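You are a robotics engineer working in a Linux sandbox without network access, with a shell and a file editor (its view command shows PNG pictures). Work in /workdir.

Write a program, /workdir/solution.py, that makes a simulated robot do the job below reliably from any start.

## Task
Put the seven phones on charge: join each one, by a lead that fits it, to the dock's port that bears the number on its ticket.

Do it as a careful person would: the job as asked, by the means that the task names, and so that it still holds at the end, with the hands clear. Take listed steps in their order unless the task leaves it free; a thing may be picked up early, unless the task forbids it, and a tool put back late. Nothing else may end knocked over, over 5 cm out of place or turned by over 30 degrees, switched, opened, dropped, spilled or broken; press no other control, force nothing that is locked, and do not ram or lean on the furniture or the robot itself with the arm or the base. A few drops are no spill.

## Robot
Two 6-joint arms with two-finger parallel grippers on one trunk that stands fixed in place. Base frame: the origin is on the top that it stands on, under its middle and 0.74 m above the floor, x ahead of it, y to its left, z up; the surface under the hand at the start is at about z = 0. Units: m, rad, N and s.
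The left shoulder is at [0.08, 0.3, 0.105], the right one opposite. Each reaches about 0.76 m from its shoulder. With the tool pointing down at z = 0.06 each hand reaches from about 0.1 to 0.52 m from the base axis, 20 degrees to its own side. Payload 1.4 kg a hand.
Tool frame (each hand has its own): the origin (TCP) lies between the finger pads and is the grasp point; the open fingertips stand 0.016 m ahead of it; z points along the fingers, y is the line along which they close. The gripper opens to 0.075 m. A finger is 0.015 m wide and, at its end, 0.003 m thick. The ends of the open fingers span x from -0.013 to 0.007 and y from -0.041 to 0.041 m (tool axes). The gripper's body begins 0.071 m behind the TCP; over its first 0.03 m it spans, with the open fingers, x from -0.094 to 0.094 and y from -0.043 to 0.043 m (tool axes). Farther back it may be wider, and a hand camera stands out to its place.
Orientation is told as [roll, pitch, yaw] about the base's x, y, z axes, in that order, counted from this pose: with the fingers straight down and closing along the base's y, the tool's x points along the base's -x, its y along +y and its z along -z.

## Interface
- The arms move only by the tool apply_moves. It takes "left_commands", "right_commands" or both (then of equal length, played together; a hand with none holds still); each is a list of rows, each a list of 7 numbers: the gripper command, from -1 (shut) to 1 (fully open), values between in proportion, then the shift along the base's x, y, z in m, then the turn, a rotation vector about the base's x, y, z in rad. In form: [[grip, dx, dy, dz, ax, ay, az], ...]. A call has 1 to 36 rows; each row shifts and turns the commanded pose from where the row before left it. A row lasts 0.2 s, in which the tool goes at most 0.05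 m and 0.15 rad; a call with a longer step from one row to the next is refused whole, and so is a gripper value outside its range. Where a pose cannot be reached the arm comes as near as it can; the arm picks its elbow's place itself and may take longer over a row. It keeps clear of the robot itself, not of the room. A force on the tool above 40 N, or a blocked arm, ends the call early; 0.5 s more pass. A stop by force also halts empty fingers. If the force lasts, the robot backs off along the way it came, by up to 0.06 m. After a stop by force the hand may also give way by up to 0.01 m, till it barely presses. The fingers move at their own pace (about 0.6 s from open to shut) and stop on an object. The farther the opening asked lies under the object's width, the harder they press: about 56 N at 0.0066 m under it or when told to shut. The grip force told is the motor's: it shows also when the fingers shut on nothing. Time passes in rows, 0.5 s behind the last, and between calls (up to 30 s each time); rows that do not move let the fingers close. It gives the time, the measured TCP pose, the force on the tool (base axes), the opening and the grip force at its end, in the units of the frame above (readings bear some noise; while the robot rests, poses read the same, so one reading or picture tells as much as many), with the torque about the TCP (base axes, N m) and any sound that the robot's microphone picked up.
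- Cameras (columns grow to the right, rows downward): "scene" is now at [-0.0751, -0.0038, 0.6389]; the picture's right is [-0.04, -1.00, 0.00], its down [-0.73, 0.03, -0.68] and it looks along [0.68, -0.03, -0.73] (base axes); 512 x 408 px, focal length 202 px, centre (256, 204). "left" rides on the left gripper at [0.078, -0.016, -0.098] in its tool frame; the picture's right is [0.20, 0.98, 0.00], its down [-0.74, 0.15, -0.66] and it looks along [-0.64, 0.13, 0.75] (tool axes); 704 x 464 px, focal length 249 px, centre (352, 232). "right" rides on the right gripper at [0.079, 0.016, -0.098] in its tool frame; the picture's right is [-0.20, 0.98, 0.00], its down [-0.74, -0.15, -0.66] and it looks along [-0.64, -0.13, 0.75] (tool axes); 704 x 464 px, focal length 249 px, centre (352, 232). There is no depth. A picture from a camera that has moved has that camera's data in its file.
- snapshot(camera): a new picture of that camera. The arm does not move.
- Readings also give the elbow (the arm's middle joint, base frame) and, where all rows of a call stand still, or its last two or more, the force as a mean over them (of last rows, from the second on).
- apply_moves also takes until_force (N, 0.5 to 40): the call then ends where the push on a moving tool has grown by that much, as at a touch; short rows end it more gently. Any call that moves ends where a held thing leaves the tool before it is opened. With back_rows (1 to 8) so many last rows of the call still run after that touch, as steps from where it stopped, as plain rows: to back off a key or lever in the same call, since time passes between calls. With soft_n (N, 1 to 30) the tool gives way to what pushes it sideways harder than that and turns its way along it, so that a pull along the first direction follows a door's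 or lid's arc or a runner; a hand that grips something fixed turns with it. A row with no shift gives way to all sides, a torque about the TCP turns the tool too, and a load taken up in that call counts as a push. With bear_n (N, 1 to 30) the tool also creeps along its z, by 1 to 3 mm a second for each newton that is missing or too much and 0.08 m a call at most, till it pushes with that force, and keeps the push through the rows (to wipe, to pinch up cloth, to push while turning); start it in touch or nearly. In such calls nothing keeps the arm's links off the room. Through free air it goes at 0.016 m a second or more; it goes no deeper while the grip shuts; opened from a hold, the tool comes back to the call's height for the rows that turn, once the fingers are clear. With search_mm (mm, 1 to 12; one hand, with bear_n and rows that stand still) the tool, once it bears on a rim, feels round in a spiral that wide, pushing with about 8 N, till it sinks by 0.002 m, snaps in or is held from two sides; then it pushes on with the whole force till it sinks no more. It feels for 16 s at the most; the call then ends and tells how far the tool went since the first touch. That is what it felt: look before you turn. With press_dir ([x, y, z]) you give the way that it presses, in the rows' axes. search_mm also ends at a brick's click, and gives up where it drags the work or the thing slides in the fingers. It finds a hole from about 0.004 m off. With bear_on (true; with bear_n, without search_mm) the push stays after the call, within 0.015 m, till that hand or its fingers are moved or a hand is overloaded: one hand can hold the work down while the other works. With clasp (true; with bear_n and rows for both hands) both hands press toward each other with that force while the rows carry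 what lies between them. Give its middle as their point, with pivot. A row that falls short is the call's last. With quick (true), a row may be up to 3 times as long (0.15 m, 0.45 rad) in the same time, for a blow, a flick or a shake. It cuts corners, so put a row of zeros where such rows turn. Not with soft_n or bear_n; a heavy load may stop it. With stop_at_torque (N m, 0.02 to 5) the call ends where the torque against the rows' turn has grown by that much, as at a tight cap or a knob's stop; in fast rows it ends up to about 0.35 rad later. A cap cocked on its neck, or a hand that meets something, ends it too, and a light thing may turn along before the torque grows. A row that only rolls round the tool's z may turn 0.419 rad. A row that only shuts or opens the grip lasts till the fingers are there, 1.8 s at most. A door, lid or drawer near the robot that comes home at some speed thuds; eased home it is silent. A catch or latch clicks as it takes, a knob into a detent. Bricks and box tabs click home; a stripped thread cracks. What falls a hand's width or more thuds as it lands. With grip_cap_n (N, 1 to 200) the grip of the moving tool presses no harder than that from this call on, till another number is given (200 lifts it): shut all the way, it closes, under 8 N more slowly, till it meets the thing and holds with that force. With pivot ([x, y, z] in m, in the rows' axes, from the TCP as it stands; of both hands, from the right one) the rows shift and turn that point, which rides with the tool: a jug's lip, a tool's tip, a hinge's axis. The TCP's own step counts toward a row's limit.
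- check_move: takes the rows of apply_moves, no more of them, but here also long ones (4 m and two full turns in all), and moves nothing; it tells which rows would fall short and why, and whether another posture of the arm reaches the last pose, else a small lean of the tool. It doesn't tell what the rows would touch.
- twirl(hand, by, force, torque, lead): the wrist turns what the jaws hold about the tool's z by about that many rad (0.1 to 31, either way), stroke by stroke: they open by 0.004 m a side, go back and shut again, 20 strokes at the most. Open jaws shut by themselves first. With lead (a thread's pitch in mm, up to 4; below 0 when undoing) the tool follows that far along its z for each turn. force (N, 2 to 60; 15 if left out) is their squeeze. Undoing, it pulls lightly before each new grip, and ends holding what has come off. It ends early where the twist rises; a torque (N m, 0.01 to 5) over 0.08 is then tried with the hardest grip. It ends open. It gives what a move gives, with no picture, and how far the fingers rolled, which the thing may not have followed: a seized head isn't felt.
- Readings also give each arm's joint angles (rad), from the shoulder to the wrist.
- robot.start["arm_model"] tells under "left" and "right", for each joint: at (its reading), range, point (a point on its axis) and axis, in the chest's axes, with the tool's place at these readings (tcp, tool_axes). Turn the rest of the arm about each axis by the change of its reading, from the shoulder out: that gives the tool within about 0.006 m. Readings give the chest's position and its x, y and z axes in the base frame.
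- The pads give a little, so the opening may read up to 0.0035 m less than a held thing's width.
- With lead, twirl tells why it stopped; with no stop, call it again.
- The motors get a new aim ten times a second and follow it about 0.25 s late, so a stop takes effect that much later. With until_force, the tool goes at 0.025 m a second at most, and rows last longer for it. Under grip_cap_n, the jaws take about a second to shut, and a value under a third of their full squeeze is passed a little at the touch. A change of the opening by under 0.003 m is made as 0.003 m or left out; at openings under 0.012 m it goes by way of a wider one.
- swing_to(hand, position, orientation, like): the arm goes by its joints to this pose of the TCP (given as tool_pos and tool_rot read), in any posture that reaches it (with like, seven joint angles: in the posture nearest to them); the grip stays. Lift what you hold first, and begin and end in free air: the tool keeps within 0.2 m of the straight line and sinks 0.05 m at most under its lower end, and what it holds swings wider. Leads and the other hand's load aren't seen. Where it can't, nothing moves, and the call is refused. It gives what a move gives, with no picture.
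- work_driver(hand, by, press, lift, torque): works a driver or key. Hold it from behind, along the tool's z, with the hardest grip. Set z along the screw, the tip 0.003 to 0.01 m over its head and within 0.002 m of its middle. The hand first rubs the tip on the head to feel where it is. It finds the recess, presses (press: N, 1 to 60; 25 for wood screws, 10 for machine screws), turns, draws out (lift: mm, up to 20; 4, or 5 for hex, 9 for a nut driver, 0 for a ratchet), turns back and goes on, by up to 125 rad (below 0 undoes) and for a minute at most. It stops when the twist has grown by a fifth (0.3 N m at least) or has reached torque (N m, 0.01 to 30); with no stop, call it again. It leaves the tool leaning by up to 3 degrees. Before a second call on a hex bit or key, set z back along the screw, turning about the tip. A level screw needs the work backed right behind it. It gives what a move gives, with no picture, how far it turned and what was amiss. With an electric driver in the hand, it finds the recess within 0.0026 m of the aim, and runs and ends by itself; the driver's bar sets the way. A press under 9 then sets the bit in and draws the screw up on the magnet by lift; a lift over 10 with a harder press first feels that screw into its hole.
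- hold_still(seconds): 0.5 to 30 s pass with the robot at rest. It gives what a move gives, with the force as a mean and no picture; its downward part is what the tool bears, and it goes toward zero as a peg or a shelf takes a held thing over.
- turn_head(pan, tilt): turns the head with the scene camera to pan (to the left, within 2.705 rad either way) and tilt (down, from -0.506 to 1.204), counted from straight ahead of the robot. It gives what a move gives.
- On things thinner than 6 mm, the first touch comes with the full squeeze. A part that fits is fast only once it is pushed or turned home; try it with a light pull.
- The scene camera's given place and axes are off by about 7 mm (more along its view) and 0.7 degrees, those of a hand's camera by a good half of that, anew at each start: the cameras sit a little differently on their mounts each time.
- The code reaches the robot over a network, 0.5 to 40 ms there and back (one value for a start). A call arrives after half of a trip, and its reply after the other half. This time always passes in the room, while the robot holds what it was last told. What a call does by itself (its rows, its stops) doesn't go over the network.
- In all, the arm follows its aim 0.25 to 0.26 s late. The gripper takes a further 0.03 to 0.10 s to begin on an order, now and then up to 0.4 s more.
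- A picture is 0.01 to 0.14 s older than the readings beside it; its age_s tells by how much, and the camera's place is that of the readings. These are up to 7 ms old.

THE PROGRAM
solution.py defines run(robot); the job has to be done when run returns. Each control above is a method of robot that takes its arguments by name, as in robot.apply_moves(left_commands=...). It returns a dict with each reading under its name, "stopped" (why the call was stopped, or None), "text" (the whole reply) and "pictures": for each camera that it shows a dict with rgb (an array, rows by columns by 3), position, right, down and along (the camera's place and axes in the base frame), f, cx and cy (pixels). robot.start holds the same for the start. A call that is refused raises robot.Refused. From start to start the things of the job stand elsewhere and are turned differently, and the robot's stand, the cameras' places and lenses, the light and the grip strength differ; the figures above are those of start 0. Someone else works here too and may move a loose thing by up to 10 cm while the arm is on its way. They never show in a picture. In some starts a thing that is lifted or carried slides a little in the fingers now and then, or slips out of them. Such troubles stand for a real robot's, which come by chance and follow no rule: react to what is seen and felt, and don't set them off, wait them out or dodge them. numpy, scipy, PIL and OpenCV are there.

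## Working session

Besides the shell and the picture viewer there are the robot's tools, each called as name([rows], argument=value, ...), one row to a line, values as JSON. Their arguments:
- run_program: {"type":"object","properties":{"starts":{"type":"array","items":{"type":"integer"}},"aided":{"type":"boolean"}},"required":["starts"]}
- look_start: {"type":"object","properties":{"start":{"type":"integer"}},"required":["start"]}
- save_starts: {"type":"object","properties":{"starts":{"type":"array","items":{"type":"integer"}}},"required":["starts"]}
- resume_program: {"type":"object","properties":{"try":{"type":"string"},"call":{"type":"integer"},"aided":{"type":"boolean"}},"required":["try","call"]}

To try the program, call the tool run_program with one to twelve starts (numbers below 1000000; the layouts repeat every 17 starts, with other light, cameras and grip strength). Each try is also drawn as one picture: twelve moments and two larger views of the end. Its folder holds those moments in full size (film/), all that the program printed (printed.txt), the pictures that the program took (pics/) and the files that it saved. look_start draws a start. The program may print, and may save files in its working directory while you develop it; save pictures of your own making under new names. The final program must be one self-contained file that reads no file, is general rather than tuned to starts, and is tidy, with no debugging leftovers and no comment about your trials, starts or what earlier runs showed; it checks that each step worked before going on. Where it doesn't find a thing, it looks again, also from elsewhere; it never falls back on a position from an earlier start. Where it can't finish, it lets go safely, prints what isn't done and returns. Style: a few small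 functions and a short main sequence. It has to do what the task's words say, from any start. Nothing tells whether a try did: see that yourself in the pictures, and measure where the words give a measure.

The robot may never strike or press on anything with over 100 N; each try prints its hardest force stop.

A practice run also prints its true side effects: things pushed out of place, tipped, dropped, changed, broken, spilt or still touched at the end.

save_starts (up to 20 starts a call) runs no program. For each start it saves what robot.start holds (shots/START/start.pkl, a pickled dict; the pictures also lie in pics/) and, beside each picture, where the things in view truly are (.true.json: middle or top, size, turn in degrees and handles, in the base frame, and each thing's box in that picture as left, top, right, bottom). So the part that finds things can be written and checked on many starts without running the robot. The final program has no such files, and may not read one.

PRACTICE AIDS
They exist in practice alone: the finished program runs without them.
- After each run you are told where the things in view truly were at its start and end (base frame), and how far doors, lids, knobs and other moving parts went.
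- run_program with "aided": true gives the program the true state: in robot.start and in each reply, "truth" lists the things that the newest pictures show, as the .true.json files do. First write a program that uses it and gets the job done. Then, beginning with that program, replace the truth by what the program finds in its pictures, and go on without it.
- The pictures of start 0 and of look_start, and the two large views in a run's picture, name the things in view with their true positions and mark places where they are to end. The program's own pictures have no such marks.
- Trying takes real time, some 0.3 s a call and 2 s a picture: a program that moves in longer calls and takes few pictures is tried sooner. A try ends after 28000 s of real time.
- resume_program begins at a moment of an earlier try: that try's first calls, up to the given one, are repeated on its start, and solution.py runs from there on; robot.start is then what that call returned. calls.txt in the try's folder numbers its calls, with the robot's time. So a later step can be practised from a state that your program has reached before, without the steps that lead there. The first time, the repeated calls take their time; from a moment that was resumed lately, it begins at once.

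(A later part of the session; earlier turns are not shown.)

```bash
cd /workdir; wc -l p1.py p2.py; cat p1.py
```

```text
  455 p1.py
  773 p2.py
 1228 total
"""Put seven phones on charge: join each, by a lead that fits, to the port named on its ticket.

Places are in the dock's frame: x into the dock from its face, y to the left, z up from the table.
The dock is the landmark by which every hand picture tells where the hand truly is.
A plug's frame lies in the middle of its body's front, with x along the pin.
"""
from collections import Counter, namedtuple
from functools import partial
from itertools import product

import cv2
import numpy as np
from numpy.linalg import inv, norm, solve
from scipy.optimize import linear_sum_assignment
from scipy.spatial.distance import cdist
from scipy.spatial.transform import Rotation

MM = 0.001
PITCH = 0.088
PORT_Y = (3.5 - np.arange(8)) * PITCH
PHONE_Y = (3 - np.arange(7)) * PITCH
OVERHANG = 0.013
CABLE = 0.0038
GOOD_FIT = 0.75

Kind = namedtuple("Kind", "length width height pin hole_width hole_height socket_z ticket_z")
KINDS = {
    "wide": Kind(0.026, 0.016, 0.008, 0.009, 0.0136, 0.0058, 0.0217, None),
    "slim": Kind(0.022, 0.012, 0.007, 0.006, 0.0090, 0.0030, 0.0644, 0.0686),
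    "round": Kind(0.022, 0.009, 0.009, 0.010, 0.0057, 0.0057, 0.0664, 0.0726),
}
# Red, green and blue as shares of the table's, which takes out the light and the camera's cast.
METAL = np.array([0.84, 1.0, 1.36])
COLOURS = {"black": (0.31, 0.38, 0.52), "grey": (0.88, 1.07, 1.52), "white": (1.32, 1.58, 2.14),
           "red": (1.11, 0.44, 0.55), "yellow": (1.3, 1.31, 0.52), "green": (0.37, 1.0, 0.82),
           "blue": (0.33, 0.64, 1.6)}

DOWN = np.diag([-1.0, 1.0, -1.0, 1.0])
# A finger's corners in the tool's frame, with y counted from its pad.
FINGER = MM * np.array([(x, y, z) for z, xs, thick in ((16, (-8, 4), 2.5), (-34, (-54, 7), 20), (-64, (-63, 7), 20))
                        for x in xs for y in (0, thick)])
PALM = MM * np.array([(x, y, z) for x in (-63, 14) for y in (-40, 40) for z in (-66, -100)])
SEEN_TIP = MM * np.array([3, 1.6, 14.5])


# ---------------------------------------------------------------- geometry

def pose(position=(0, 0, 0), turn=(0, 0, 0)):
    T = np.eye(4)
    T[:3, :3] = Rotation.from_rotvec(turn).as_matrix()
    T[:3, 3] = position
    return T


def shift(x=0.0, y=0.0, z=0.0):
    return pose((x, y, z))


def turn_of(T):
    return Rotation.from_matrix(T[:3, :3]).as_rotvec()


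def heading(T):
    return np.arctan2(T[1, 0], T[0, 0])


def place(T, points):
    return np.asarray(points) @ T[:3, :3].T + T[:3, 3]


def gap(goal, T):
    """The shift and turn that take T to the goal."""
    return np.r_[goal[:3, 3] - T[:3, 3], turn_of(goal[:3, :3] @ T[:3, :3].T)]


def nudge(T, step):
    return pose(T[:3, 3] + step[:3], step[3:]) @ shift(*-T[:3, 3]) @ T


def spread(metres, radians):
    return np.diag(np.repeat([metres, radians], 3) ** 2)


def grid(*axes):
    return np.stack(np.meshgrid(*axes, indexing="ij"), -1).squeeze()


def span(first_mm, last_mm, step_mm=0.25):
    return MM * np.linspace(first_mm, last_mm, round(abs(last_mm - first_mm) / step_mm) + 1)


def fingers(opening):
    return [(FINGER + (0, opening / 2, 0)) * (1, side, 1) for side in (1, -1)]


def corners(x0, x1, width, height):
    return grid((x0, x1), (-width / 2, width / 2), (-height / 2, height / 2)).reshape(-1, 3)


# ---------------------------------------------------------------- pictures

def blur(image, sigma):
    return cv2.GaussianBlur(np.float32(image), (0, 0), sigma)


def sample(image, pixels):
    flat = np.float32(pixels).reshape(-1, 2)
    rows = np.pad(flat, ((0, -len(flat) % 1024), (0, 0))).reshape(-1, 1024, 2)
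    values = cv2.remap(image, rows, None, cv2.INTER_CUBIC, borderMode=cv2.BORDER_REPLICATE)
    return values.reshape(-1, *image.shape[2:])[:len(flat)].reshape(pixels.shape[:-1] + image.shape[2:])


def hull_mask(shape, pixels):
    outline = cv2.convexHull(np.int32(np.rint(pixels * 16)))
    return cv2.fillConvexPoly(np.zeros(shape, np.uint8), outline, 1, shift=4)


class View:
    """A picture; those of the hand cameras, which hang upside down, are turned upright."""

    def __init__(self, picture, way=-1):
        self.rgb = np.ascontiguousarray(picture["rgb"][::way, ::way], np.float32)
        self.grey = self.rgb.mean(2)
        self.hidden = np.zeros(self.grey.shape, np.uint8)
        self.focal, self.centre = picture["f"], np.array([picture["cx"], picture["cy"]]) - 0.5
        axes = np.column_stack([way * picture["right"], way * picture["down"], picture["along"]])
        self.camera = pose(picture["position"], turn_of(axes))

    def project(self, points):
        return points[..., :2] / np.maximum(points[..., 2:], 0.01) * self.focal + self.centre

    def pixels(self, points):
        return self.project(place(inv(self.camera), points))

    def hide(self, points):
        """Leave out what a convex body covers; its corners are given in the camera's frame."""
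        self.hidden |= cv2.dilate(hull_mask(self.grey.shape, self.project(points)), disc(2))

    def shows(self, pixels):
        inside = ((pixels > 3) & (pixels < np.array(self.grey.shape[::-1]) - 4)).all(-1)
        return inside & (sample(self.hidden, pixels) == 0)

    def normals(self, edges):
        """Where edge points lie in the picture, and the way across each to its bright side."""
        at = self.pixels(edges[:, :3])
        along, bright = (self.pixels(edges[:, :3] + 1e-4 * edges[:, i:i + 3]) - at for i in (3, 6))
        across = along[:, ::-1] * (-1, 1) / (norm(along, axis=1, keepdims=True) + 1e-12)
        return at, across * np.sign((across * bright).sum(1, keepdims=True))


# ---------------------------------------------------------------- the dock

def edge_line(start, end, count, bright):
    """Rows of a point, the way along the edge and the way to its bright side."""
    points = np.linspace(start, end, count + 2)[1:-1]
    return np.hstack([points, np.tile(np.r_[(end - start) / norm(end - start), bright / norm(bright)], (count, 1))])


def edge_frame(middle, half_a, half_b, count, bright_inside):
    middle, a, b = np.array([middle, half_a, half_b])
    return np.vstack([edge_line(middle + out - along, middle + out + along, count, -out if bright_inside else out)
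                      for out, along in ((a, b), (-a, b), (b, a), (-b, a))])


def socket_pose(kind, y):
    return shift(0 if kind == "wide" else -OVERHANG, y, KINDS[kind].socket_z)


def socket_edges(kind, y):
    middle, half_y, half_z = socket_pose(kind, y)[:3, 3], KINDS[kind].hole_width / 2, KINDS[kind].hole_height / 2
    if kind == "round":
        out = np.array([(0, np.cos(a), np.sin(a)) for a in np.arange(14) * np.pi / 7])
        return np.hstack([middle + half_y * out, np.cross(out, (1, 0, 0)), out])
    return edge_frame(middle, (0, half_y, 0), (0, 0, half_z), 4, False)


class Dock:
    """The edges of the dock's number plates, ports, phone sockets and tickets."""

    def __init__(self):
        self.pose = np.eye(4)
        self.kinds = ["slim"] * len(PHONE_Y)
        self.filled = {}

    def edges(self, eye_z=1.0):
        parts = [edge_frame((0, y + 0.0078, 0.0234), (0, 0.0243, 0), (0, 0, 0.0199), 9, True) for y in PORT_Y]
        parts += [edge_frame((0.0275, y, KINDS[kind].ticket_z), (0.0185, 0, 0), (0, 0.0185, 0), 7, True)
                  for kind, y in zip(self.kinds, PHONE_Y) if eye_z > KINDS[kind].ticket_z + 0.02]
        sockets = [("wide", y) for y in PORT_Y] + list(zip(self.kinds, PHONE_Y))
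        return np.vstack(parts + [socket_edges(kind, y) for kind, y in sockets if y not in self.filled])

    def clearance(self, points):
        """How near the points come to the dock, its phones and the plugs that are in."""
        x, z, body = points[:, 0], points[:, 2], grid(span(-5, -25, 10), 0, 0)
        return min(np.maximum(-x, z - 0.06).min(), np.maximum(-OVERHANG - x, abs(z - 0.069) - 0.011).min(),
                   *(cdist(points, place(socket_pose(kind, y), body)).min() - 0.008 for y, kind in self.filled.items()))

    def leads_between(self, *ys):
        """The heights of the leads that hang between these places."""
        return [KINDS[kind].socket_z for y, kind in self.filled.items() if min(ys) - 0.01 < y < max(ys) + 0.01]


def best_camera(view, edges, trials):
    """Of the trial camera poses, the one that lays the edges best on the picture's."""
    slope = np.dstack(np.gradient(blur(np.log(view.grey + 15), 2.0))[::-1])
    slope = slope * (view.hidden == 0)[..., None] / (norm(slope, axis=2, keepdims=True) + 0.02)
    across = view.normals(edges)[1]
    scores = []
    for part in np.array_split(inv(trials), len(trials) // 500 + 1):
        at = view.project(edges[:, :3] @ part[:, :3, :3].transpose(0, 2, 1) + part[:, None, :3, 3])
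        scores.append(((sample(slope, at) * across).sum(2) * view.shows(at)).sum(1))
    return trials[np.concatenate(scores).argmax()]


def find_edges(image, at, across, reach):
    """How far across each point the nearest rise in brightness lies, and how far to trust it."""
    steps = np.arange(-reach - 1, reach + 1.01, 0.5)
    profile = sample(image, at[:, None] + steps[:, None] * across[:, None])
    rise = profile[:, 2:] - profile[:, :-2]
    peak = 1 + (rise[:, 1:-1] * np.exp(-0.3 * (steps[2:-2] / reach) ** 2)).argmax(1)
    row = np.arange(len(peak))
    before, top, after = (rise[row, peak + i] for i in (-1, 0, 1))
    between = np.clip((before - after) / np.minimum(2 * (before - 2 * top + after), -1e-6), -1, 1)
    return steps[peak + 1] + 0.5 * between, np.clip(top / (profile[row, peak + 1] + 15) / 0.05 - 0.3, 0, 1)


def fit_camera(view, edges, guess, doubt):
    """Refine the view's camera pose on the edges; gives its covariance and the share of edges that agree."""
    image, prior = blur(view.grey, 0.7), inv(doubt)
    for reach in (8, 6, 4, 3, 2, 1.5, 1.5):
        seen = edges[view.shows(view.pixels(edges[:, :3]))]
        if len(seen) < 50:
            return doubt, 0
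        at, across = view.normals(seen)
        offset, trust = find_edges(image, at, across, reach)
        moved = [view.project(place(inv(nudge(view.camera, step)), seen[:, :3])) for step in 1e-5 * np.eye(6)]
        slope = ((moved - at) * across).sum(2).T / 1e-5
        step = np.zeros(6)
        for _ in range(6):
            weight = trust / (1 + ((offset - slope @ step) / (0.3 * reach)) ** 2) ** 2 / (0.5 * reach) ** 2
            information = slope.T * weight @ slope + prior
            step = solve(information, slope.T @ (weight * offset) - prior @ gap(view.camera, guess))
        view.camera = nudge(view.camera, step)
    return inv(information), np.mean((abs(offset - slope @ step) < 0.7) & (trust > 0.3))


def find_dock(view, edges):
    """The dock's rough pose in the base frame, from the scene camera."""
    camera = view.camera
    spots = grid(np.arange(0.36, 0.56, 0.006), np.arange(-0.24, 0.24, 0.008), np.arange(-0.15, 0.16, 0.025))
    view.camera = shift(-0.46) @ camera
    trials = inv([pose((x, y, 0), (0, 0, yaw)) for x, y, yaw in spots.reshape(-1, 3)]) @ camera
    return camera @ inv(best_camera(view, edges[::3], trials))


def aim_camera(view, edges, steps=3):
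    """Turn the view's camera to where it fits the edges best, by at most so many steps of three pixels."""
    angles = 0.012 * np.arange(-steps, steps + 1)
    turns = grid(angles, angles, angles[1::2]).reshape(-1, 3)
    view.camera = best_camera(view, edges[::2], view.camera @ np.array([pose(turn=turn) for turn in turns]))


def search_camera(view, edges):
    """Place a camera whose guess may be many degrees off. The ports repeat, so the guess settles which is which."""
    guess, fits = view.camera, {}
    for offset in 0.015 * np.vstack([np.zeros(3), np.eye(3), -np.eye(3)]):
        view.camera = shift(*offset) @ guess
        aim_camera(view, edges, 13)
        for _ in range(4):
            share = fit_camera(view, edges, view.camera, spread(0.03, 0.1))[1]
            view.camera = shift(y=PITCH * np.round((guess - view.camera)[1, 3] / PITCH)) @ view.camera
        fits[share] = view.camera
        if share > GOOD_FIT:
            break
    view.camera = fits[max(fits)]


def miscount(views, edges):
    """The ports repeat, so all the views may lie one port off; gives the shift that sets them right."""
    def agreement(offset):
        count = 0
        for view in views:
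            at, across = view.normals(edges - offset * np.eye(9)[1])
            away, trust = find_edges(blur(view.grey, 0.7), at, across, 1.5)
            count += np.where((abs(away) < 1) & (trust > 0.3), 1, -1) @ view.shows(at)
        return count

    return shift(y=max((0, PITCH, -PITCH), key=agreement))


def patches(views, points):
    """The grey values at the points in each view that shows them all, the nearest view first."""
    views = sorted(views, key=lambda view: norm(view.camera[:3, 3] - points[0, 0]))
    return [sample(view.grey, view.pixels(points)) for view in views if view.shows(view.pixels(points)).all()]


def read_tickets(views, kinds):
    """For each phone the y of the port whose number looks like the one on its ticket."""
    tickets = [patches(views, (0, y, KINDS[kind].ticket_z) + grid(span(38.5, 10), span(13, -13), 0))
               for kind, y in zip(kinds, PHONE_Y)]
    plates = [patches(views, grid(0, y + span(30, 10), span(36, 11)).swapaxes(0, 1)) for y in PORT_Y]
    if not all(tickets + plates):
        return None
    scores = np.array([[max(cv2.matchTemplate(a, b, cv2.TM_CCOEFF_NORMED).max() for a in ticket for b in plate)
                        for plate in plates] for ticket in tickets])
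    phones, ports = linear_sum_assignment(-scores)
    DEBUG.update(scores=scores)  # dev
    return PORT_Y[ports] if scores[phones, ports].min() > 0.6 else None


def read_socket(views, y):
    """Whether the phone at y has a slim or a round socket: a dark hole in a light rim."""
    dy, dz = grid(np.arange(-7, 7.1, 0.25), np.arange(-3.5, 3.6, 0.25)).transpose(2, 0, 1)
    outside = {"slim": np.maximum(abs(dy) - 4.5, abs(dz) - 1.5), "round": np.hypot(dy, dz) - 2.85}
    scores = {}
    for kind, beyond in outside.items():
        hole, rim = beyond < -0.3, (beyond > 0.1) & (beyond < 1.2)
        template = np.float32(rim / rim.sum() - hole / hole.sum())
        around = place(socket_pose(kind, y), MM * grid(0, np.arange(-8.5, 8.6, 0.25), np.arange(-5, 5.1, 0.25)))
        scores[kind] = sum(cv2.matchTemplate(np.log(patch + 30), template, cv2.TM_CCORR).max()
                           for patch in patches(views, around)[:3])
    DEBUG.setdefault("sock", []).append(scores)  # dev
    return max(scores, key=scores.get) if all(scores.values()) else None


# ---------------------------------------------------------------- plugs

Sighting = namedtuple("Sighting", "quality colour kind pose cable room roundness")
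POSSIBLE, LIKELY, SURE = 0.35, 0.65, 0.95


def colour_gap(image, colour, darkest, brightest):
    """How far each pixel is from the colour under any light in that range."""
    light = np.clip(image @ colour / (colour @ colour), darkest, brightest)
    return norm(image - light[..., None] * colour, axis=-1)


def colour_name(colour):
    gaps = {name: norm(np.log(colour / known)) for name, known in COLOURS.items()}
    return min(gaps, key=gaps.get) if min(gaps.values()) < 0.55 else None


def window(image, spot, radius):
    return image[spot[0] - radius:spot[0] + radius + 1, spot[1] - radius:spot[1] + radius + 1]


def disc(radius):
    return cv2.getStructuringElement(cv2.MORPH_ELLIPSE, (2 * radius + 1,) * 2)


class TableMap:
    """A view redrawn as from above, a pixel to the millimetre, with colours as shares of the table's."""

    def __init__(self, view):
        self.eye = view.camera[:3, 3]
        self.origin = np.array([-0.42, self.eye[1] - 0.36, 0.0045])
        points = self.origin + MM * grid(np.arange(470), np.arange(720), 0)
        at = view.pixels(points)
        self.shown = view.shows(at) & (norm(points - self.eye, axis=2) < 2.8 * self.eye[2])
        known = self.shown & np.pad(np.ones((370, 620), bool), 50)
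        rgb = np.maximum(sample(view.rgb, at), 0) + 8
        usual = np.median(rgb[known], axis=0)
        bare = (known & (colour_gap(rgb / usual, np.ones(3), 0.6, 1.5) < 0.09))[..., None].repeat(3, 2)
        table = (blur(rgb * bare, 10) + 0.02 * usual) / (blur(bare, 10) + 0.02)
        self.colour = np.where(known[..., None], rgb / table, 1)
        self.cover = colour_gap(self.colour, np.ones(3), 0.72, 1.15)

    def values(self, image, points):
        return sample(image, (points[..., :2] - self.origin[:2])[..., ::-1] / MM)

    def room(self, spot, own, cable):
        """A function that tells how far points lie from all things but this plug and its cable."""
        free = np.uint8(blur(self.cover, 0.8) < 0.2)
        free[-53:] = window(free, spot, 46)[own] = 1
        cv2.polylines(free, [np.int32([(T[:3, 3] - self.origin)[1::-1] / MM for T in cable])], False, 1, 10)
        distance = cv2.distanceTransform(cv2.morphologyEx(free, cv2.MORPH_CLOSE, disc(1)), cv2.DIST_L2, 5)
        return partial(self.values, MM * np.where(self.shown, distance, np.minimum(distance, 15)))

    def trace(self, start, colour):
        """Poses 5 mm apart along the cable that runs back from the start."""
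        likeness = np.float32(np.minimum(self.cover, 0.3) - np.minimum(colour_gap(self.colour, colour, 0.4, 1.1), 0.5))
        poses, ray = [start], grid(span(-2, -16, 2), 0, 0)
        for _ in range(19):
            bends = [poses[-1] @ pose(turn=(0, 0, bend)) for bend in np.linspace(-0.4, 0.4, 9)]
            poses.append(max(bends, key=lambda T: self.values(likeness, place(T, ray)).sum()) @ shift(-0.005))
        return poses

    def outline(self, points, corner, size):
        """Where a convex body covers the map, in the square window at that corner."""
        rays = points - self.eye
        flat = self.eye + rays * (self.origin[2] - self.eye[2]) / rays[:, 2:]
        return hull_mask((size, size), ((flat - self.origin)[:, :2] / MM - corner)[:, ::-1]) > 0

    def parts(self, kind, plug, spot, radius):
        """Masks of a plug's top, whole body, pin and cable."""
        length, width, height, pin, pin_width, pin_height = KINDS[kind][:6]
        box = corners(0.7 * MM - length, -0.7 * MM, width - 1.4 * MM, height - MM)
        top, body, nose, tail = (self.outline(place(plug, points), spot - radius, 2 * radius + 1) for points in (
            box[1::2] * (1, 0.6, 1), box, corners(0, pin - 0.5 * MM, pin_width - 2 * MM, pin_height - 1.5 * MM),
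            corners(-length - 0.016, -length, 0.003, 0.002)))
        return top, body, nose & ~body, tail & ~body

    def evidence(self, spot, colour):
        """How much more each pixel round the spot looks like the plug's top, side and pin than like anything else."""
        around, other = window(self.colour, spot, 46), np.minimum(window(self.cover, spot, 46), 0.3)
        top, side, metal = (colour_gap(around, *shades) for shades in (
            (colour, 0.85, 1.15), (colour, 0.4, 1.1), (METAL, 0.4, 0.9)))
        rivals = ((top, np.minimum(other, metal + 0.1)), (side, other), (metal, np.minimum(other, top + 0.1)))
        return np.float32(np.dstack([np.tanh(3 * (rival - own) / (rival + own + 0.02)) for own, rival in rivals]))

    def match(self, evidence, kind, spot):
        """The score and pose of the best plug of this kind whose body lies about at that pixel."""
        def attempt(yaw):
            plug = pose(self.origin + MM * np.r_[spot, 0], (0, 0, yaw)) @ shift(KINDS[kind].length / 2)
            top, body, nose, tail = self.parts(kind, plug, spot, 34)
            scores = cv2.matchTemplate(evidence, np.float32(np.dstack([top, body & ~top | tail, nose])), cv2.TM_CCORR)
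            best = np.exp((scores - scores.max()) / 4)
            offset = (np.indices(scores.shape) * best).sum((1, 2)) / best.sum() - 12
            return scores.max(), yaw, shift(*offset * MM) @ plug

        rough = max(map(attempt, np.arange(24) * np.pi / 12))[1]
        return max(map(attempt, rough + np.arange(-4, 5) * 0.04))[::2]

    def sightings(self, wanted):
        """The plugs of the kinds wanted for each colour; the thickest spots that are not table are tried first."""
        solid = np.uint8(blur(self.cover, 0.8) > 0.17)
        untried = 1 - cv2.dilate(cv2.erode(solid, disc(17)), disc(30))
        for _ in range(60):
            depth = blur(cv2.distanceTransform(solid, cv2.DIST_L2, 5), 1) * untried
            if depth.max() < 3.8:
                return
            spot = np.array(np.unravel_index(depth.argmax(), depth.shape))
            window(untried, spot, 5)[:] = 0
            slant = (self.origin[:2] + MM * spot - self.eye[:2]) / self.eye[2]
            colour = np.median(window(self.colour, spot + np.int32(3 * slant), 2), axis=(0, 1))
            if not wanted.get(name := colour_name(colour)):
                continue
            evidence = self.evidence(spot, colour)
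            fits = {kind: self.match(evidence, kind, spot) for kind in wanted[name]}
            kind = max(fits, key=lambda kind: fits[kind][0] + 75 * (kind == "wide"))
            plug = fits[kind][1]
            top, body, nose, tail = self.parts(kind, plug, spot, 46)
            near, far = (cv2.dilate(np.uint8(body | nose | tail), disc(radius)) > 0 for radius in (2, 5))
            filled, wired, spilt = ((evidence[part, 1] > 0).mean() for part in (body, tail, far & ~near))
            tipped, hidden = (evidence[nose, 2] > 0).sum() / (nose.sum() + 1), 1 - window(self.shown, spot, 46)[far].mean()
            remote = norm(plug[:3, 3] - self.eye) + norm(np.log(colour / COLOURS[name]))
            quality = 0.32 + filled + 0.35 * tipped + 0.25 * wired - 2.5 * spilt - hidden - 1.2 * remote
            DEBUG.update(fits=fits, quality=(filled, spilt, wired, tipped, hidden, remote))  # dev
            if quality > LIKELY:
                window(solid, spot, 46)[near] = 0
            if quality > POSSIBLE:
                cable = self.trace(plug @ shift(-KINDS[kind].length), colour)
                yield Sighting(quality, name, kind, plug, cable, self.room(spot, near, cable),
                               fits["round"][0] - fits["slim"][0] if kind != "wide" else 0)
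DEBUG = {}  # dev
```

```bash
cd /workdir; sed -n 1,520p p2.py
```

```text
# ---------------------------------------------------------------- the arms

JOINTS = [0, 1, 3, 4, 5, 6]
STIFFNESS = np.array([80, 80, 80, 10, 10, 10.0])
FULL_OPENING = 0.075
TRAVEL_Z = 0.105
TIP = (0, 0, 0.016)
FIRST_DOUBT = np.diag([0.05] * 6 + [0.01] * 3) ** 2


def hand_at(tip, yaw=0.0, tilt=0.2):
    """The tool's pose with the fingertips at that point, leaning forward by the tilt."""
    return pose(tip, (0, 0, yaw)) @ pose(turn=(0, -tilt, 0)) @ DOWN @ inv(pose(TIP))


class Chain:
    """An arm's kinematics in the base frame."""

    def __init__(self, start, side):
        model, chest = start["arm_model"][side], np.array(start["chest position"])
        self.rest, self.limits, points, axes = (np.array(model[key])[JOINTS] for key in ("at", "range", "point", "axis"))
        self.points, self.axes = points + chest, axes / norm(axes, axis=1, keepdims=True)
        self.tool = pose(model["tcp"] + chest, turn_of(np.array(model["tool_axes"]).T))

    def forward(self, angles, held=np.eye(4)):
        """The pose of what the tool holds, and its Jacobian."""
        T, points, axes = np.eye(4), [], []
        for point, axis, angle in zip(self.points, self.axes, angles - self.rest):
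            points.append(place(T, point))
            axes.append(T[:3, :3] @ axis)
            T = T @ pose(point, axis * angle) @ shift(*-point)
        T = T @ self.tool @ held
        return T, np.hstack([np.cross(axes, T[:3, 3] - points), axes]).T

    def inverse(self, goal, angles):
        for _ in range(40):
            T, jacobian = self.forward(angles)
            step = solve(jacobian.T @ jacobian + 1e-5 * np.eye(6), jacobian.T @ gap(goal, T))
            angles = angles + step / max(1, abs(step).max() / 0.3)
            if abs(step).max() < 1e-5:
                break
        return angles


class Arm:
    """An arm that learns from each picture of the dock how far its joints truly lie from their readings."""

    def __init__(self, robot, side, dock):
        self.robot, self.side, self.dock = robot, side, dock
        self.sign = 1 if side == "left" else -1
        self.chain = Chain(robot.start, side)
        self.angles = self.chain.rest
        self.given_mount = self.mount = inv(self.chain.tool) @ View(robot.start["pictures"][side]).camera
        self.bias, self.doubt = np.zeros(9), FIRST_DOUBT.copy()
        self.opening, self.heard = FULL_OPENING, set()
        self.read(robot.start)

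    def read(self, reply):
        turn = Rotation.from_euler("xyz", reply[self.side + "_tool_rot"]).as_rotvec()
        angles = self.chain.inverse(pose(reply[self.side + "_tool_pos"], turn) @ DOWN, self.angles)
        self.doubt[:6, :6] += np.diag(0.002 ** 2 + (0.02 * (angles - self.angles)) ** 2)
        self.angles, self.width, self.force = angles, reply[self.side + "_grip_width"], reply[self.side + "_wrist_force"]
        self.stopped = bool(reply.get("stopped")) or "out of reach" in reply.get("text", "")
        self.heard |= {sound for sound in ("snap", "pop") if sound in reply.get("text", "")}
        for line in extra(reply): note("!!", self.side, line[:170])  # dev

    def base(self):
        return inv(self.dock.pose) @ shift(*self.bias[6:])

    def tool(self):
        return self.base() @ self.chain.forward(self.angles + self.bias[:6])[0]

    def tip(self):
        return place(self.tool(), TIP)

    def jacobian(self, angles, held):
        """How what the tool holds moves with the joints and with the base's place, in the dock's axes."""
        jacobian = np.hstack([self.chain.forward(angles + self.bias[:6], held)[1], np.eye(6, 3)])
        return np.kron(np.eye(2), self.base()[:3, :3]) @ jacobian

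    def angles_for(self, tool):
        return self.chain.inverse(inv(self.base()) @ tool, self.chain.rest) - self.bias[:6]

    def reaches(self, tool):
        """Whether the joints can take this pose, with the camera clear of the arm's own foot."""
        x, y, z = (inv(self.base()) @ tool @ self.mount)[:3, 3] - self.chain.points[0] * (1, 1, 0)
        if x < 0.092 and abs(y) < 0.135 and z < 0.16:
            return False
        angles = self.angles_for(tool)
        miss = gap(tool, self.base() @ self.chain.forward(angles + self.bias[:6])[0])
        low, high = self.chain.limits.T
        return norm(miss) < 1e-3 and (angles > low + (0.1, 0.1, 0.45, 0.1, 0.2, 0.1)).all() and (angles < high - 0.1).all()

    def send(self, path, pace=0.035, rest=1, **options):
        """Shift the command in straight lines as from the pose of the first joint readings through the others."""
        grip, rows = 2 * self.opening / FULL_OPENING - 1, []
        poses = [self.chain.forward(angles)[0] for angles in path]
        for step in map(gap, poses[1:], poses):
            count = 1 + int(max(norm(step[:3]), norm(step[3:]) / 3.5) / pace)
            rows += [[grip, *map(float, step / count)]] * count
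        rows += [[grip] + [0.0] * 6] * rest
        for first in range(0, len(rows), 36):
            self.read(self.robot.apply_moves(**{self.side + "_commands": rows[first:first + 36]}, **options))
            if self.stopped:
                break

    def move(self, *tools, **how):
        self.send([self.angles, *map(self.angles_for, tools)], **how)

    def lower(self, depth):
        self.move(shift(z=-depth) @ self.tool(), pace=0.002 if depth < 0.01 else 0.004)

    def grip(self, opening, force=200):
        self.opening = float(opening)
        self.send([], grip_cap_n=force)

    def raised(self, tool):
        """The pose at travelling height over this one, drawn back from the phones."""
        x, y, z = place(tool, TIP)
        return hand_at((np.clip(x, -0.17, -0.06), y, max(z, TRAVEL_Z)), heading(tool @ DOWN), 0.4)

    def travel(self, *tools):
        self.move(self.raised(self.tool()), self.raised(tools[0]), *tools)

    def park(self):
        spot = inv(self.dock.pose) @ hand_at((0.25, 0.33 * self.sign, 0.17), tilt=0.3)
        if norm(gap(spot, self.tool())[:3]) > 0.04:
            self.move(*[self.raised(self.tool())] * int(self.tool()[2, 3] < 0.09), spot)

    def snapshot(self):
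        view = View(self.robot.snapshot(camera=self.side)["pictures"][self.side])
        self.angles = view.angles = self.chain.inverse(view.camera @ inv(self.given_mount), self.angles)
        return view

    def locate(self, view):
        """Place the view's camera by the dock, and correct the joints' bias by it as a Kalman filter does."""
        def attempt(doubt, search):
            view.camera, expected = guess, slope @ doubt @ slope.T + spread(0.0002, 0.0005)
            search(view, edges)
            left, share = fit_camera(view, edges, guess, expected)
            gain = doubt @ slope.T @ inv(expected)
            return share, view.camera, self.bias + gain @ gap(view.camera, guess), doubt - gain @ (expected - left) @ gain.T

        for part in [PALM, *fingers(self.width)]:
            view.hide(place(inv(self.mount), part))
        guess = self.base() @ self.chain.forward(view.angles + self.bias[:6], self.mount)[0]
        slope, edges = self.jacobian(view.angles, self.mount), self.dock.edges(guess[2, 3])
        best = (0.45, guess, self.bias, self.doubt)
        for doubt, search, margin in ((self.doubt, aim_camera, 0), (self.doubt + FIRST_DOUBT, search_camera, 0.05)):
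            if best[0] < GOOD_FIT and (fit := attempt(doubt, search))[0] > best[0] + margin:
                best = fit
                if margin: note("  wide search")  # dev
        view.camera, self.bias, self.doubt = best[1:]
        note("  look", self.side, round(best[0], 2), show(gap(view.camera, guess)))  # dev
        keep(self, view)  # dev
        return view

    def look(self):
        return self.locate(self.snapshot())

    def calibrate(self, views):
        """Find the camera's true place on the hand from where it sees the open fingertips."""
        view, brightest = views[0], np.max([view.grey for view in views], 0)
        rows, sides = [], []
        for side in (1, -1):
            tip = (SEEN_TIP + (0, self.width / 2, 0)) * (1, side, 1)
            around = view.project(place(inv(self.given_mount), tip)) + grid(span(-30, 30), span(-45, 25)) / MM
            patch = sample(brightest, around)
            labels = cv2.connectedComponents(np.uint8(patch < np.percentile(patch, (5, 60)).mean()))[1]
            finger = around[labels == 1 + np.bincount(labels.ravel(), minlength=2)[1:].argmax()]
            end = finger[finger[:, 1] > finger[:, 1].max() - 2].mean(0)
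            ray = self.given_mount[:3, :3] @ np.r_[(end - view.centre) / view.focal, 1]
            rows.append(np.eye(3) - np.outer(ray, ray) / (ray @ ray))
            sides.append(rows[-1] @ tip)
        self.mount = pose(solve(sum(rows), sum(sides)), turn_of(self.given_mount))
        note("mount", self.side, show(gap(self.mount, self.given_mount)))  # dev

    def outline(self, opening):
        """Points all over the fingers, the gripper's body and the camera, in the tool's frame."""
        blades = [np.linspace(finger[:8], finger[4:], 8).reshape(-1, 2, 2, 3) for finger in fingers(opening)]
        parts = [np.linspace(blade[:, 0], blade[:, 1], 6) for blade in blades]
        parts.append(grid(span(-80, 10, 15), span(-50, 50, 10), span(-71, -101, 15)))
        parts.append(place(self.mount, grid(span(-22, 22, 11), span(-22, 22, 11), span(-25, 0, 12.5))))
        return np.vstack([part.reshape(-1, 3) for part in parts])


# ---------------------------------------------------------------- plugging in

# At this tilt the fingers' front edges stand upright, and so clear the phones.
UPRIGHT = 0.72
# Spots round the socket's mouth at which the pin is tried, as y and z.
PECKS = MM * np.array([(0, 0), (0, 0), (0, 1.8), (0, -1.8), (2, 0), (-2, 0), (0, 0)])
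# Ever harder pushes: how far the command leads the hand, and how much the push leans down.
PUSHES = [(0.04, 0), (0.066, 0), (0.086, 0), (0.103, 0), (0.107, 0.15), (0.111, 0.3), (0.113, 0)]
# Turns that free a pin which binds in the mouth, as roll and rise of the nose.
ROCKS = [(0, 0), (0, 0.17), (0.12, 0.06), (-0.12, 0.06), (0, 0.24)]


class Thrust:
    """Strokes of a held plug at its socket. Each takes the same run-up, so that friction holds
    the joints back by the same amount every time, and that amount can be learnt."""

    def __init__(self, arm, pin, socket):
        self.arm, self.pin, self.socket = arm, pin, socket
        self.aim, self.mouth = arm.angles, arm.angles_for(socket @ inv(pin))
        self.jacobian = arm.jacobian(self.mouth, pin)[:, :6]
        self.drift, self.face = MM * np.array([-0.3 * arm.sign, -1.3]), np.inf

    def at(self, x, y=0.0, z=0.0):
        """The joints' aim that brings the pin to this place, counted from the socket's mouth."""
        return self.mouth + solve(self.jacobian, (x, y, z, 0, 0, 0))

    def rocked(self, roll, rise):
        """The change of the joints that turns the plug about its pin's tip, as far as the table leaves the camera room."""
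        turn = pose(turn=(roll, -min(rise, 5 * self.socket[2, 3]), 0))
        return np.subtract(*(self.arm.angles_for(self.socket @ T @ inv(self.pin)) for T in (turn, np.eye(4))))

    def strain(self, lead, lean=0):
        """How far beyond their places the soft joints must aim to push the pin straight ahead."""
        give = (1, 0, -lean) @ self.jacobian[:3] / STIFFNESS
        return give * lead / norm(self.arm.chain.forward(self.mouth)[1][:3] @ give)

    def go(self, *path):
        """Take the joints' aim along this path; gives where the pin is then seen."""
        self.arm.send([self.aim, *path], pace=0.006, rest=0)
        self.aim = self.arm.angles if self.arm.stopped else path[-1]
        self.arm.look()
        note("   go", round(1e3 * norm(gap(self.arm.chain.forward(path[-1])[0], self.arm.chain.forward(self.arm.angles)[0])[:3])), show(gap(self.arm.tool() @ self.pin, self.socket)), "true", true_gap(self.socket), force_now(self.arm))  # dev
        return gap(self.arm.tool() @ self.pin, self.socket)

    def practise(self):
        """Make strokes that end short of the socket, till two of them end where they should."""
        hits, x = 0, -0.012
        for _ in range(7):
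            error = self.go(self.at(x - 0.02), self.at(x)) - (x, 0, 0, 0, 0, 0)
            hits = hits + 1 if norm(error[:3]) < 2.5 * MM else 0
            self.mouth, x = self.mouth - solve(self.jacobian, error) / (1 + 0.7 * hits), -0.006
            if hits == 2 or self.arm.stopped or norm(error[:3]) > 0.025:
                break
        return hits > 0

    def press(self, spot, rock, length):
        """Touch at this spot, and push harder and harder while the pin sinks in; tells "missed", "bound" or "home".
        The plug is home if it snapped, or if it sank all the way and then stays under a light pull."""
        self.arm.heard.discard("snap")
        approach, strain = [self.at(x, *spot - self.drift) for x in MM * np.array([-20, -3, 0, 2])], self.strain(0.012)
        touch = seen = self.go(*approach, approach[-1] + strain)[:3]
        for count, push in enumerate(PUSHES):
            astray = seen[0] > length + 5 * MM or norm(seen[1:]) > 5 * MM
            missed = astray or count > 1 and seen[0] < min(self.face + MM, touch[0] + 0.3 * MM * min(count, 3))
            turn = self.rocked(*rock) * (count > 0)
            if "snap" in self.arm.heard or self.arm.stopped or missed:
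                break
            strain = self.strain(*push)
            seen = self.go(self.at(*seen + (2 * MM, 0, 0)) + turn + strain)[:3]
        self.ease(self.at(*seen) + turn, strain)
        sunk = seen[0] > length + max(-2 * MM, touch[0] - 2.5 * MM)
        if sunk and "snap" not in self.arm.heard: note("  sunk without snap")  # dev
        if "snap" in self.arm.heard or sunk and self.go(self.at(*seen - (0.02, 0, 0)) + turn)[0] > seen[0] - 3 * MM:
            return "home"
        if missed:
            self.drift += 0.6 * np.clip(touch[1:] - spot, -3 * MM, 3 * MM)
            self.face = min(self.face, max(seen[0], touch[0]))
        return "missed" if missed else "bound"

    def press_again(self):
        strain = self.strain(0.105)
        self.ease(self.at(*self.go(*(self.at(2 * MM) + share * strain for share in (0.4, 0.7, 1)))[:3]), strain)

    def ease(self, aim, strain):
        if not self.arm.stopped:
            self.go(*(aim + share * strain for share in (0.7, 0.4, 0.1)))


def holds(arm, kind):
    return abs(arm.width + 1.1 * MM - KINDS[kind].width) < 0.9 * MM


def carry(arm, *tools):
    """Move in short legs; where the lead holds the hand back, slacken it and give False."""
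    lag = np.zeros(6)
    for tool in tools:
        start = arm.tool()
        whole = gap(tool, start)
        for share in np.linspace(0, 1, 2 + int(norm(whole[:3]) / 0.04))[1:]:
            goal = nudge(start, share * whole)
            arm.move(goal, pace=0.02, rest=0)
            lag += gap(goal, arm.tool())
            note("   lag", show(lag))  # dev
            if arm.stopped:
                return False
            if norm(lag[:3]) > 0.025:
                arm.move(nudge(arm.tool(), -lag))
                return False
    return True


def ferry(arm, goal):
    """Lift what the hand holds, and carry it to the goal over the leads that hang between."""
    start, end = arm.tip(), place(goal, TIP)
    heights = arm.dock.leads_between(start[1], end[1])
    over = [shift(*(-0.1, y, max(heights) + 0.02) - end) @ goal for y in (start[1], end[1]) if heights]
    return carry(arm, shift(np.clip(-0.065 - start[0], -0.03, 0), 0, 0.018) @ arm.tool()) and carry(arm, *over, goal)


def nose_height(view, plug, kind, colour):
    """How far above its expected place the top front edge of a plug shows against the table.
    The plug's pose is given in the camera's frame."""
    heights = span(-9, 19)
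    strip = sample(view.rgb, view.project(place(plug, grid(0, span(-2, 2), KINDS[kind].height / 2 + heights))))
    table = np.median(view.rgb[len(view.rgb) // 2::4, ::4], axis=(0, 1))
    shades = np.log((np.maximum(strip.mean(0), 0) + 8) / (table + 8))
    windows = np.lib.stride_tricks.sliding_window_view(shades, 25, axis=0)
    step = (windows[..., 8:12].mean(2) - windows[..., 13:17].mean(2)) @ np.log(0.55 * np.array(COLOURS[colour]))
    bare = 1 / (1 + (windows[..., 16:].std(1).mean(1) / 0.04) ** 4)
    return heights[12 + np.argmax(step * bare * (1 + np.exp(-(heights[12:-12] / MM - 1) ** 2 / 12)))]


def pin_in_hand(arm, held, plug):
    """Bring the held plug before its socket; gives its pin's pose in the tool's frame, or None if it does not get there.
    A cable behind it can mislead the eye, so an odd height is measured again over other ground."""
    stops, heights = [hand_at((x, plug.lane, z), tilt=0.3) for x, z in ((-0.1, 0.045), (-0.12, 0.045), (-0.11, 0.028))], []
    if not (ferry(arm, stops[0]) or ferry(arm, stops[0])):
        return None
    for stop in stops:
        if heights and not carry(arm, stop) or not holds(arm, plug.kind):
            return None
        heights.append(nose_height(arm.look(), inv(arm.mount) @ held, plug.kind, plug.colour))
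        note("  nose", round(heights[-1] * 1000, 1), "width", arm.width, "true", true_held(arm, held))  # dev
        if abs(heights[-1] - 0.6 * MM) < MM:
            break
    height = min(heights, key=abs)
    credible = abs(height) < (7.5 if np.ptp(heights) < 0.7 * MM else 3.4) * MM
    return held @ shift(KINDS[plug.kind].pin, 0.4 * MM * arm.sign, 0.3 * MM + 0.75 * height * credible)


def plug_in(arm, held, plug):
    """Carry the held plug to its socket and seat it."""
    pin = pin_in_hand(arm, held, plug)
    if pin is None or not carry(arm, shift(-0.04, 0, 0.004) @ plug.socket @ inv(pin)):
        return False
    arm.look()
    thrust, rocks = Thrust(arm, pin, plug.socket), iter(ROCKS)
    aimed = thrust.practise()
    for spot in PECKS * (arm.sign, 1):
        rock = (0, 0)
        while rock and aimed and holds(arm, plug.kind):
            note("  peck", spot * 1000, rock)  # dev
            outcome = thrust.press(spot, rock, KINDS[plug.kind].pin)
            note("  outcome", outcome)  # dev
            if outcome == "home":
                return True
            rock = next(rocks, None) if outcome == "bound" else None
            aimed = not arm.stopped or thrust.practise()
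    return False


def press_home(arm, plug):
    """Take hold of a plug that was put in and push it home again; False if it is no longer there."""
    length, width = KINDS[plug.kind][:2]
    hand = hand_at(place(plug.socket, (0.002 - length, 0, -MM)), tilt=UPRIGHT)
    arm.opening = width + 0.014
    arm.travel(shift(-0.016, 0, 0.025) @ hand)
    for near in (shift(-0.008, 0, 0.008) @ hand, hand, hand, hand):
        arm.look()
        if norm(gap(hand, arm.tool())[:3]) < 1.5 * MM:
            break
        arm.move(near, pace=0.004, rest=0)
    note("  astride", show(gap(arm.tool(), hand)), "true", true_gap(plug.socket))  # dev
    arm.grip(0)
    arm.look()
    note("  gripped", show(gap(arm.tool(), hand)), arm.width, "true", true_gap(plug.socket))  # dev
    if abs(arm.width - width) > 3 * MM:
        return False
    Thrust(arm, inv(arm.tool()) @ plug.socket, plug.socket).press_again()
    return True


def let_go(arm):
    arm.grip(max(arm.width + 0.011, 0.016))
    clear = shift(-0.015, 0, 0.03) @ arm.tool()
    arm.move(clear, arm.raised(clear), rest=0)


# ---------------------------------------------------------------- the job

MOST_STEPS = 130
HIGHEST_HOLD = 0.0058


class Grasp(namedtuple("Grasp", "arm spot back width yaw tilt")):
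    """A hold so far behind the plug's front: on its body, or beyond that on its cable."""

    def hand(self, height):
        return hand_at((*self.spot[:2, 3], height), heading(self.spot) + self.yaw, self.tilt)

    def on_body(self):
        return self.width > CABLE

    def can_insert(self):
        return self.on_body() and self.tilt == UPRIGHT and abs(self.yaw) < 1


class Plug:
    """One end of a lead."""

    def __init__(self, colour, kind):
        self.colour, self.kind = colour, kind
        self.pose = self.room = self.socket = self.mate = None
        self.cable = []
        self.quality, self.roundness, self.weight = LIKELY, 0.0, 1e-9
        self.seated = self.checked = self.askew = False
        self.tries = self.misses = self.checks = 0
        self.moves_for = Counter()

    @property
    def lane(self):
        return self.socket[1, 3]

    def middle(self):
        return place(self.socket if self.seated or self.pose is None else self.pose, (-0.015, 0, 0))

    def course(self, x):
        """The y at which the cable hangs once the plug is in; it bends toward the other end."""
        return np.interp(x, (-0.2, -0.04), ((self.lane + self.mate.middle()[1]) / 2, self.lane))

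    def would_cover(self, other):
        """Whether a loose plug lies where this one will hang, or has its cable right under the socket."""
        x, y = other.middle()[:2]
        return (max(abs(y - self.lane), abs(y - self.course(x))) < 0.03
                or any(T[0, 3] > -0.06 and abs(T[1, 3] - self.lane) < 0.005 for T in other.cable))

    def bent_by(self, points):
        """How steeply the hanging cable is pressed down by points that come to these places from above."""
        back = span(20, 110, 5)
        x, z = self.socket[0, 3] - back, self.socket[2, 3] * (1 - ((back - back[0]) / 0.115) ** 1.5)
        under = cdist(points[:, :2], np.c_[x, self.course(x)]) < 0.007
        return (under * (z - points[:, 2:]) / (back - 0.012)).max()


def close_on(grasp, opening, flatten):
    """Lower the open fingers to the table and shut them; they spread if they come to stand on something.
    To flatten a plug whose cable lifts its tail, they first pinch it lightly and take it down with them."""
    arm = grasp.arm
    arm.move(grasp.hand(0.011), grasp.hand(0.008 * flatten), pace=0.003, rest=0)
    if flatten:
        arm.grip(0, 3)
        note("  pinch", arm.width, arm.tip()[2].round(4))  # dev
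        arm.lower(0.009)
    arm.look()
    note("  down", show(gap(arm.tool(), grasp.hand(0))))  # dev
    if arm.tip()[2] > 0.0042 and arm.force[2] < 7:
        arm.lower(0.003)
        arm.look()
        note("  down", show(gap(arm.tool(), grasp.hand(0))))  # dev
    if arm.tip()[2] > HIGHEST_HOLD:
        arm.grip(opening + 0.008)
        arm.lower(0.003)
    arm.grip(0, 200 if grasp.on_body() else 5)
    arm.look()


def pick(plug, grasp):
    """Take the hold; gives the plug's pose in the tool's frame.
    The fingers come down shut, so that no hanging lead gets between them, and open as far as there is room."""
    arm, flatten = grasp.arm, plug.askew and grasp.on_body()
    opening = np.clip(2 * plug.room(grasp.spot[:3, 3]) - 0.008, max(grasp.width + 0.007, 0.013), grasp.width + 0.013)
    arm.opening = 0
    arm.travel(grasp.hand(0.045))
    arm.look()
    arm.move(grasp.hand(0.016), pace=0.01)
    arm.grip(opening)
    arm.look()
    close_on(grasp, opening, flatten)
    x, y = arm.tip()[:2] if flatten else grasp.spot[:2, 3]
    lying = pose((x, y, KINDS[plug.kind].height / 2), (0, 0, heading(grasp.spot) + grasp.yaw))
    held = inv(arm.tool() @ DOWN) @ lying @ shift(grasp.back)
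    note("  held", show(gap(held, np.eye(4))), "width", arm.width, "tip z", arm.tip()[2].round(4))  # dev
    return DOWN @ pose(held[:3, 3] * (1, 0, 1), turn_of(held) * (0, 1, 0))


class Job:
    def __init__(self, robot):
        self.robot, self.dock = robot, Dock()
        self.arms = [Arm(robot, side, self.dock) for side in ("left", "right")]
        self.wide = {colour: Plug(colour, "wide") for colour in COLOURS}
        self.small = {colour: Plug(colour, "slim") for colour in COLOURS}
        self.plugs = [*self.wide.values(), *self.small.values()]
        for wide, small in zip(self.wide.values(), self.small.values()):
            wide.mate, small.mate = small, wide
        self.ports, self.random = None, np.random.default_rng(0)

    def loose(self):
        return [plug for plug in self.plugs if not plug.seated]

    def use(self, arm):
        self.arms[arm is self.arms[0]].park()
        arm.heard.clear()
        return arm

    def arm_near(self, y):
        return self.arms[int(y + self.dock.pose[1, 3] < 0)]

    def take_in(self, view):
        """Note where the view shows loose plugs better than they were known."""
        for y, kind in self.dock.filled.items():
            view.hide(place(inv(view.camera) @ socket_pose(kind, y), corners(-KINDS[kind].length, 0, *KINDS[kind][1:3])))
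        wanted = {colour: ["wide"] * (not self.wide[colour].seated) + ["slim", "round"] * (not self.small[colour].seated)
                  for colour in COLOURS}
        for seen in TableMap(view).sightings(wanted):
            plug = (self.wide if seen.kind == "wide" else self.small)[seen.colour]
            note("    saw", seen.colour, seen.kind, flat(seen.pose), round(seen.roundness), round(seen.quality, 2), off(seen))  # dev
            if seen.quality > SURE:
                weight = (1 + abs((inv(seen.pose) @ view.camera)[1, 3]) / 0.02) ** -2
                plug.roundness, plug.weight = plug.roundness + weight * seen.roundness, plug.weight + weight
            if seen.quality > plug.quality:
                plug.quality, plug.pose, plug.cable, plug.room = seen.quality, seen.pose, seen.cable, seen.room
```

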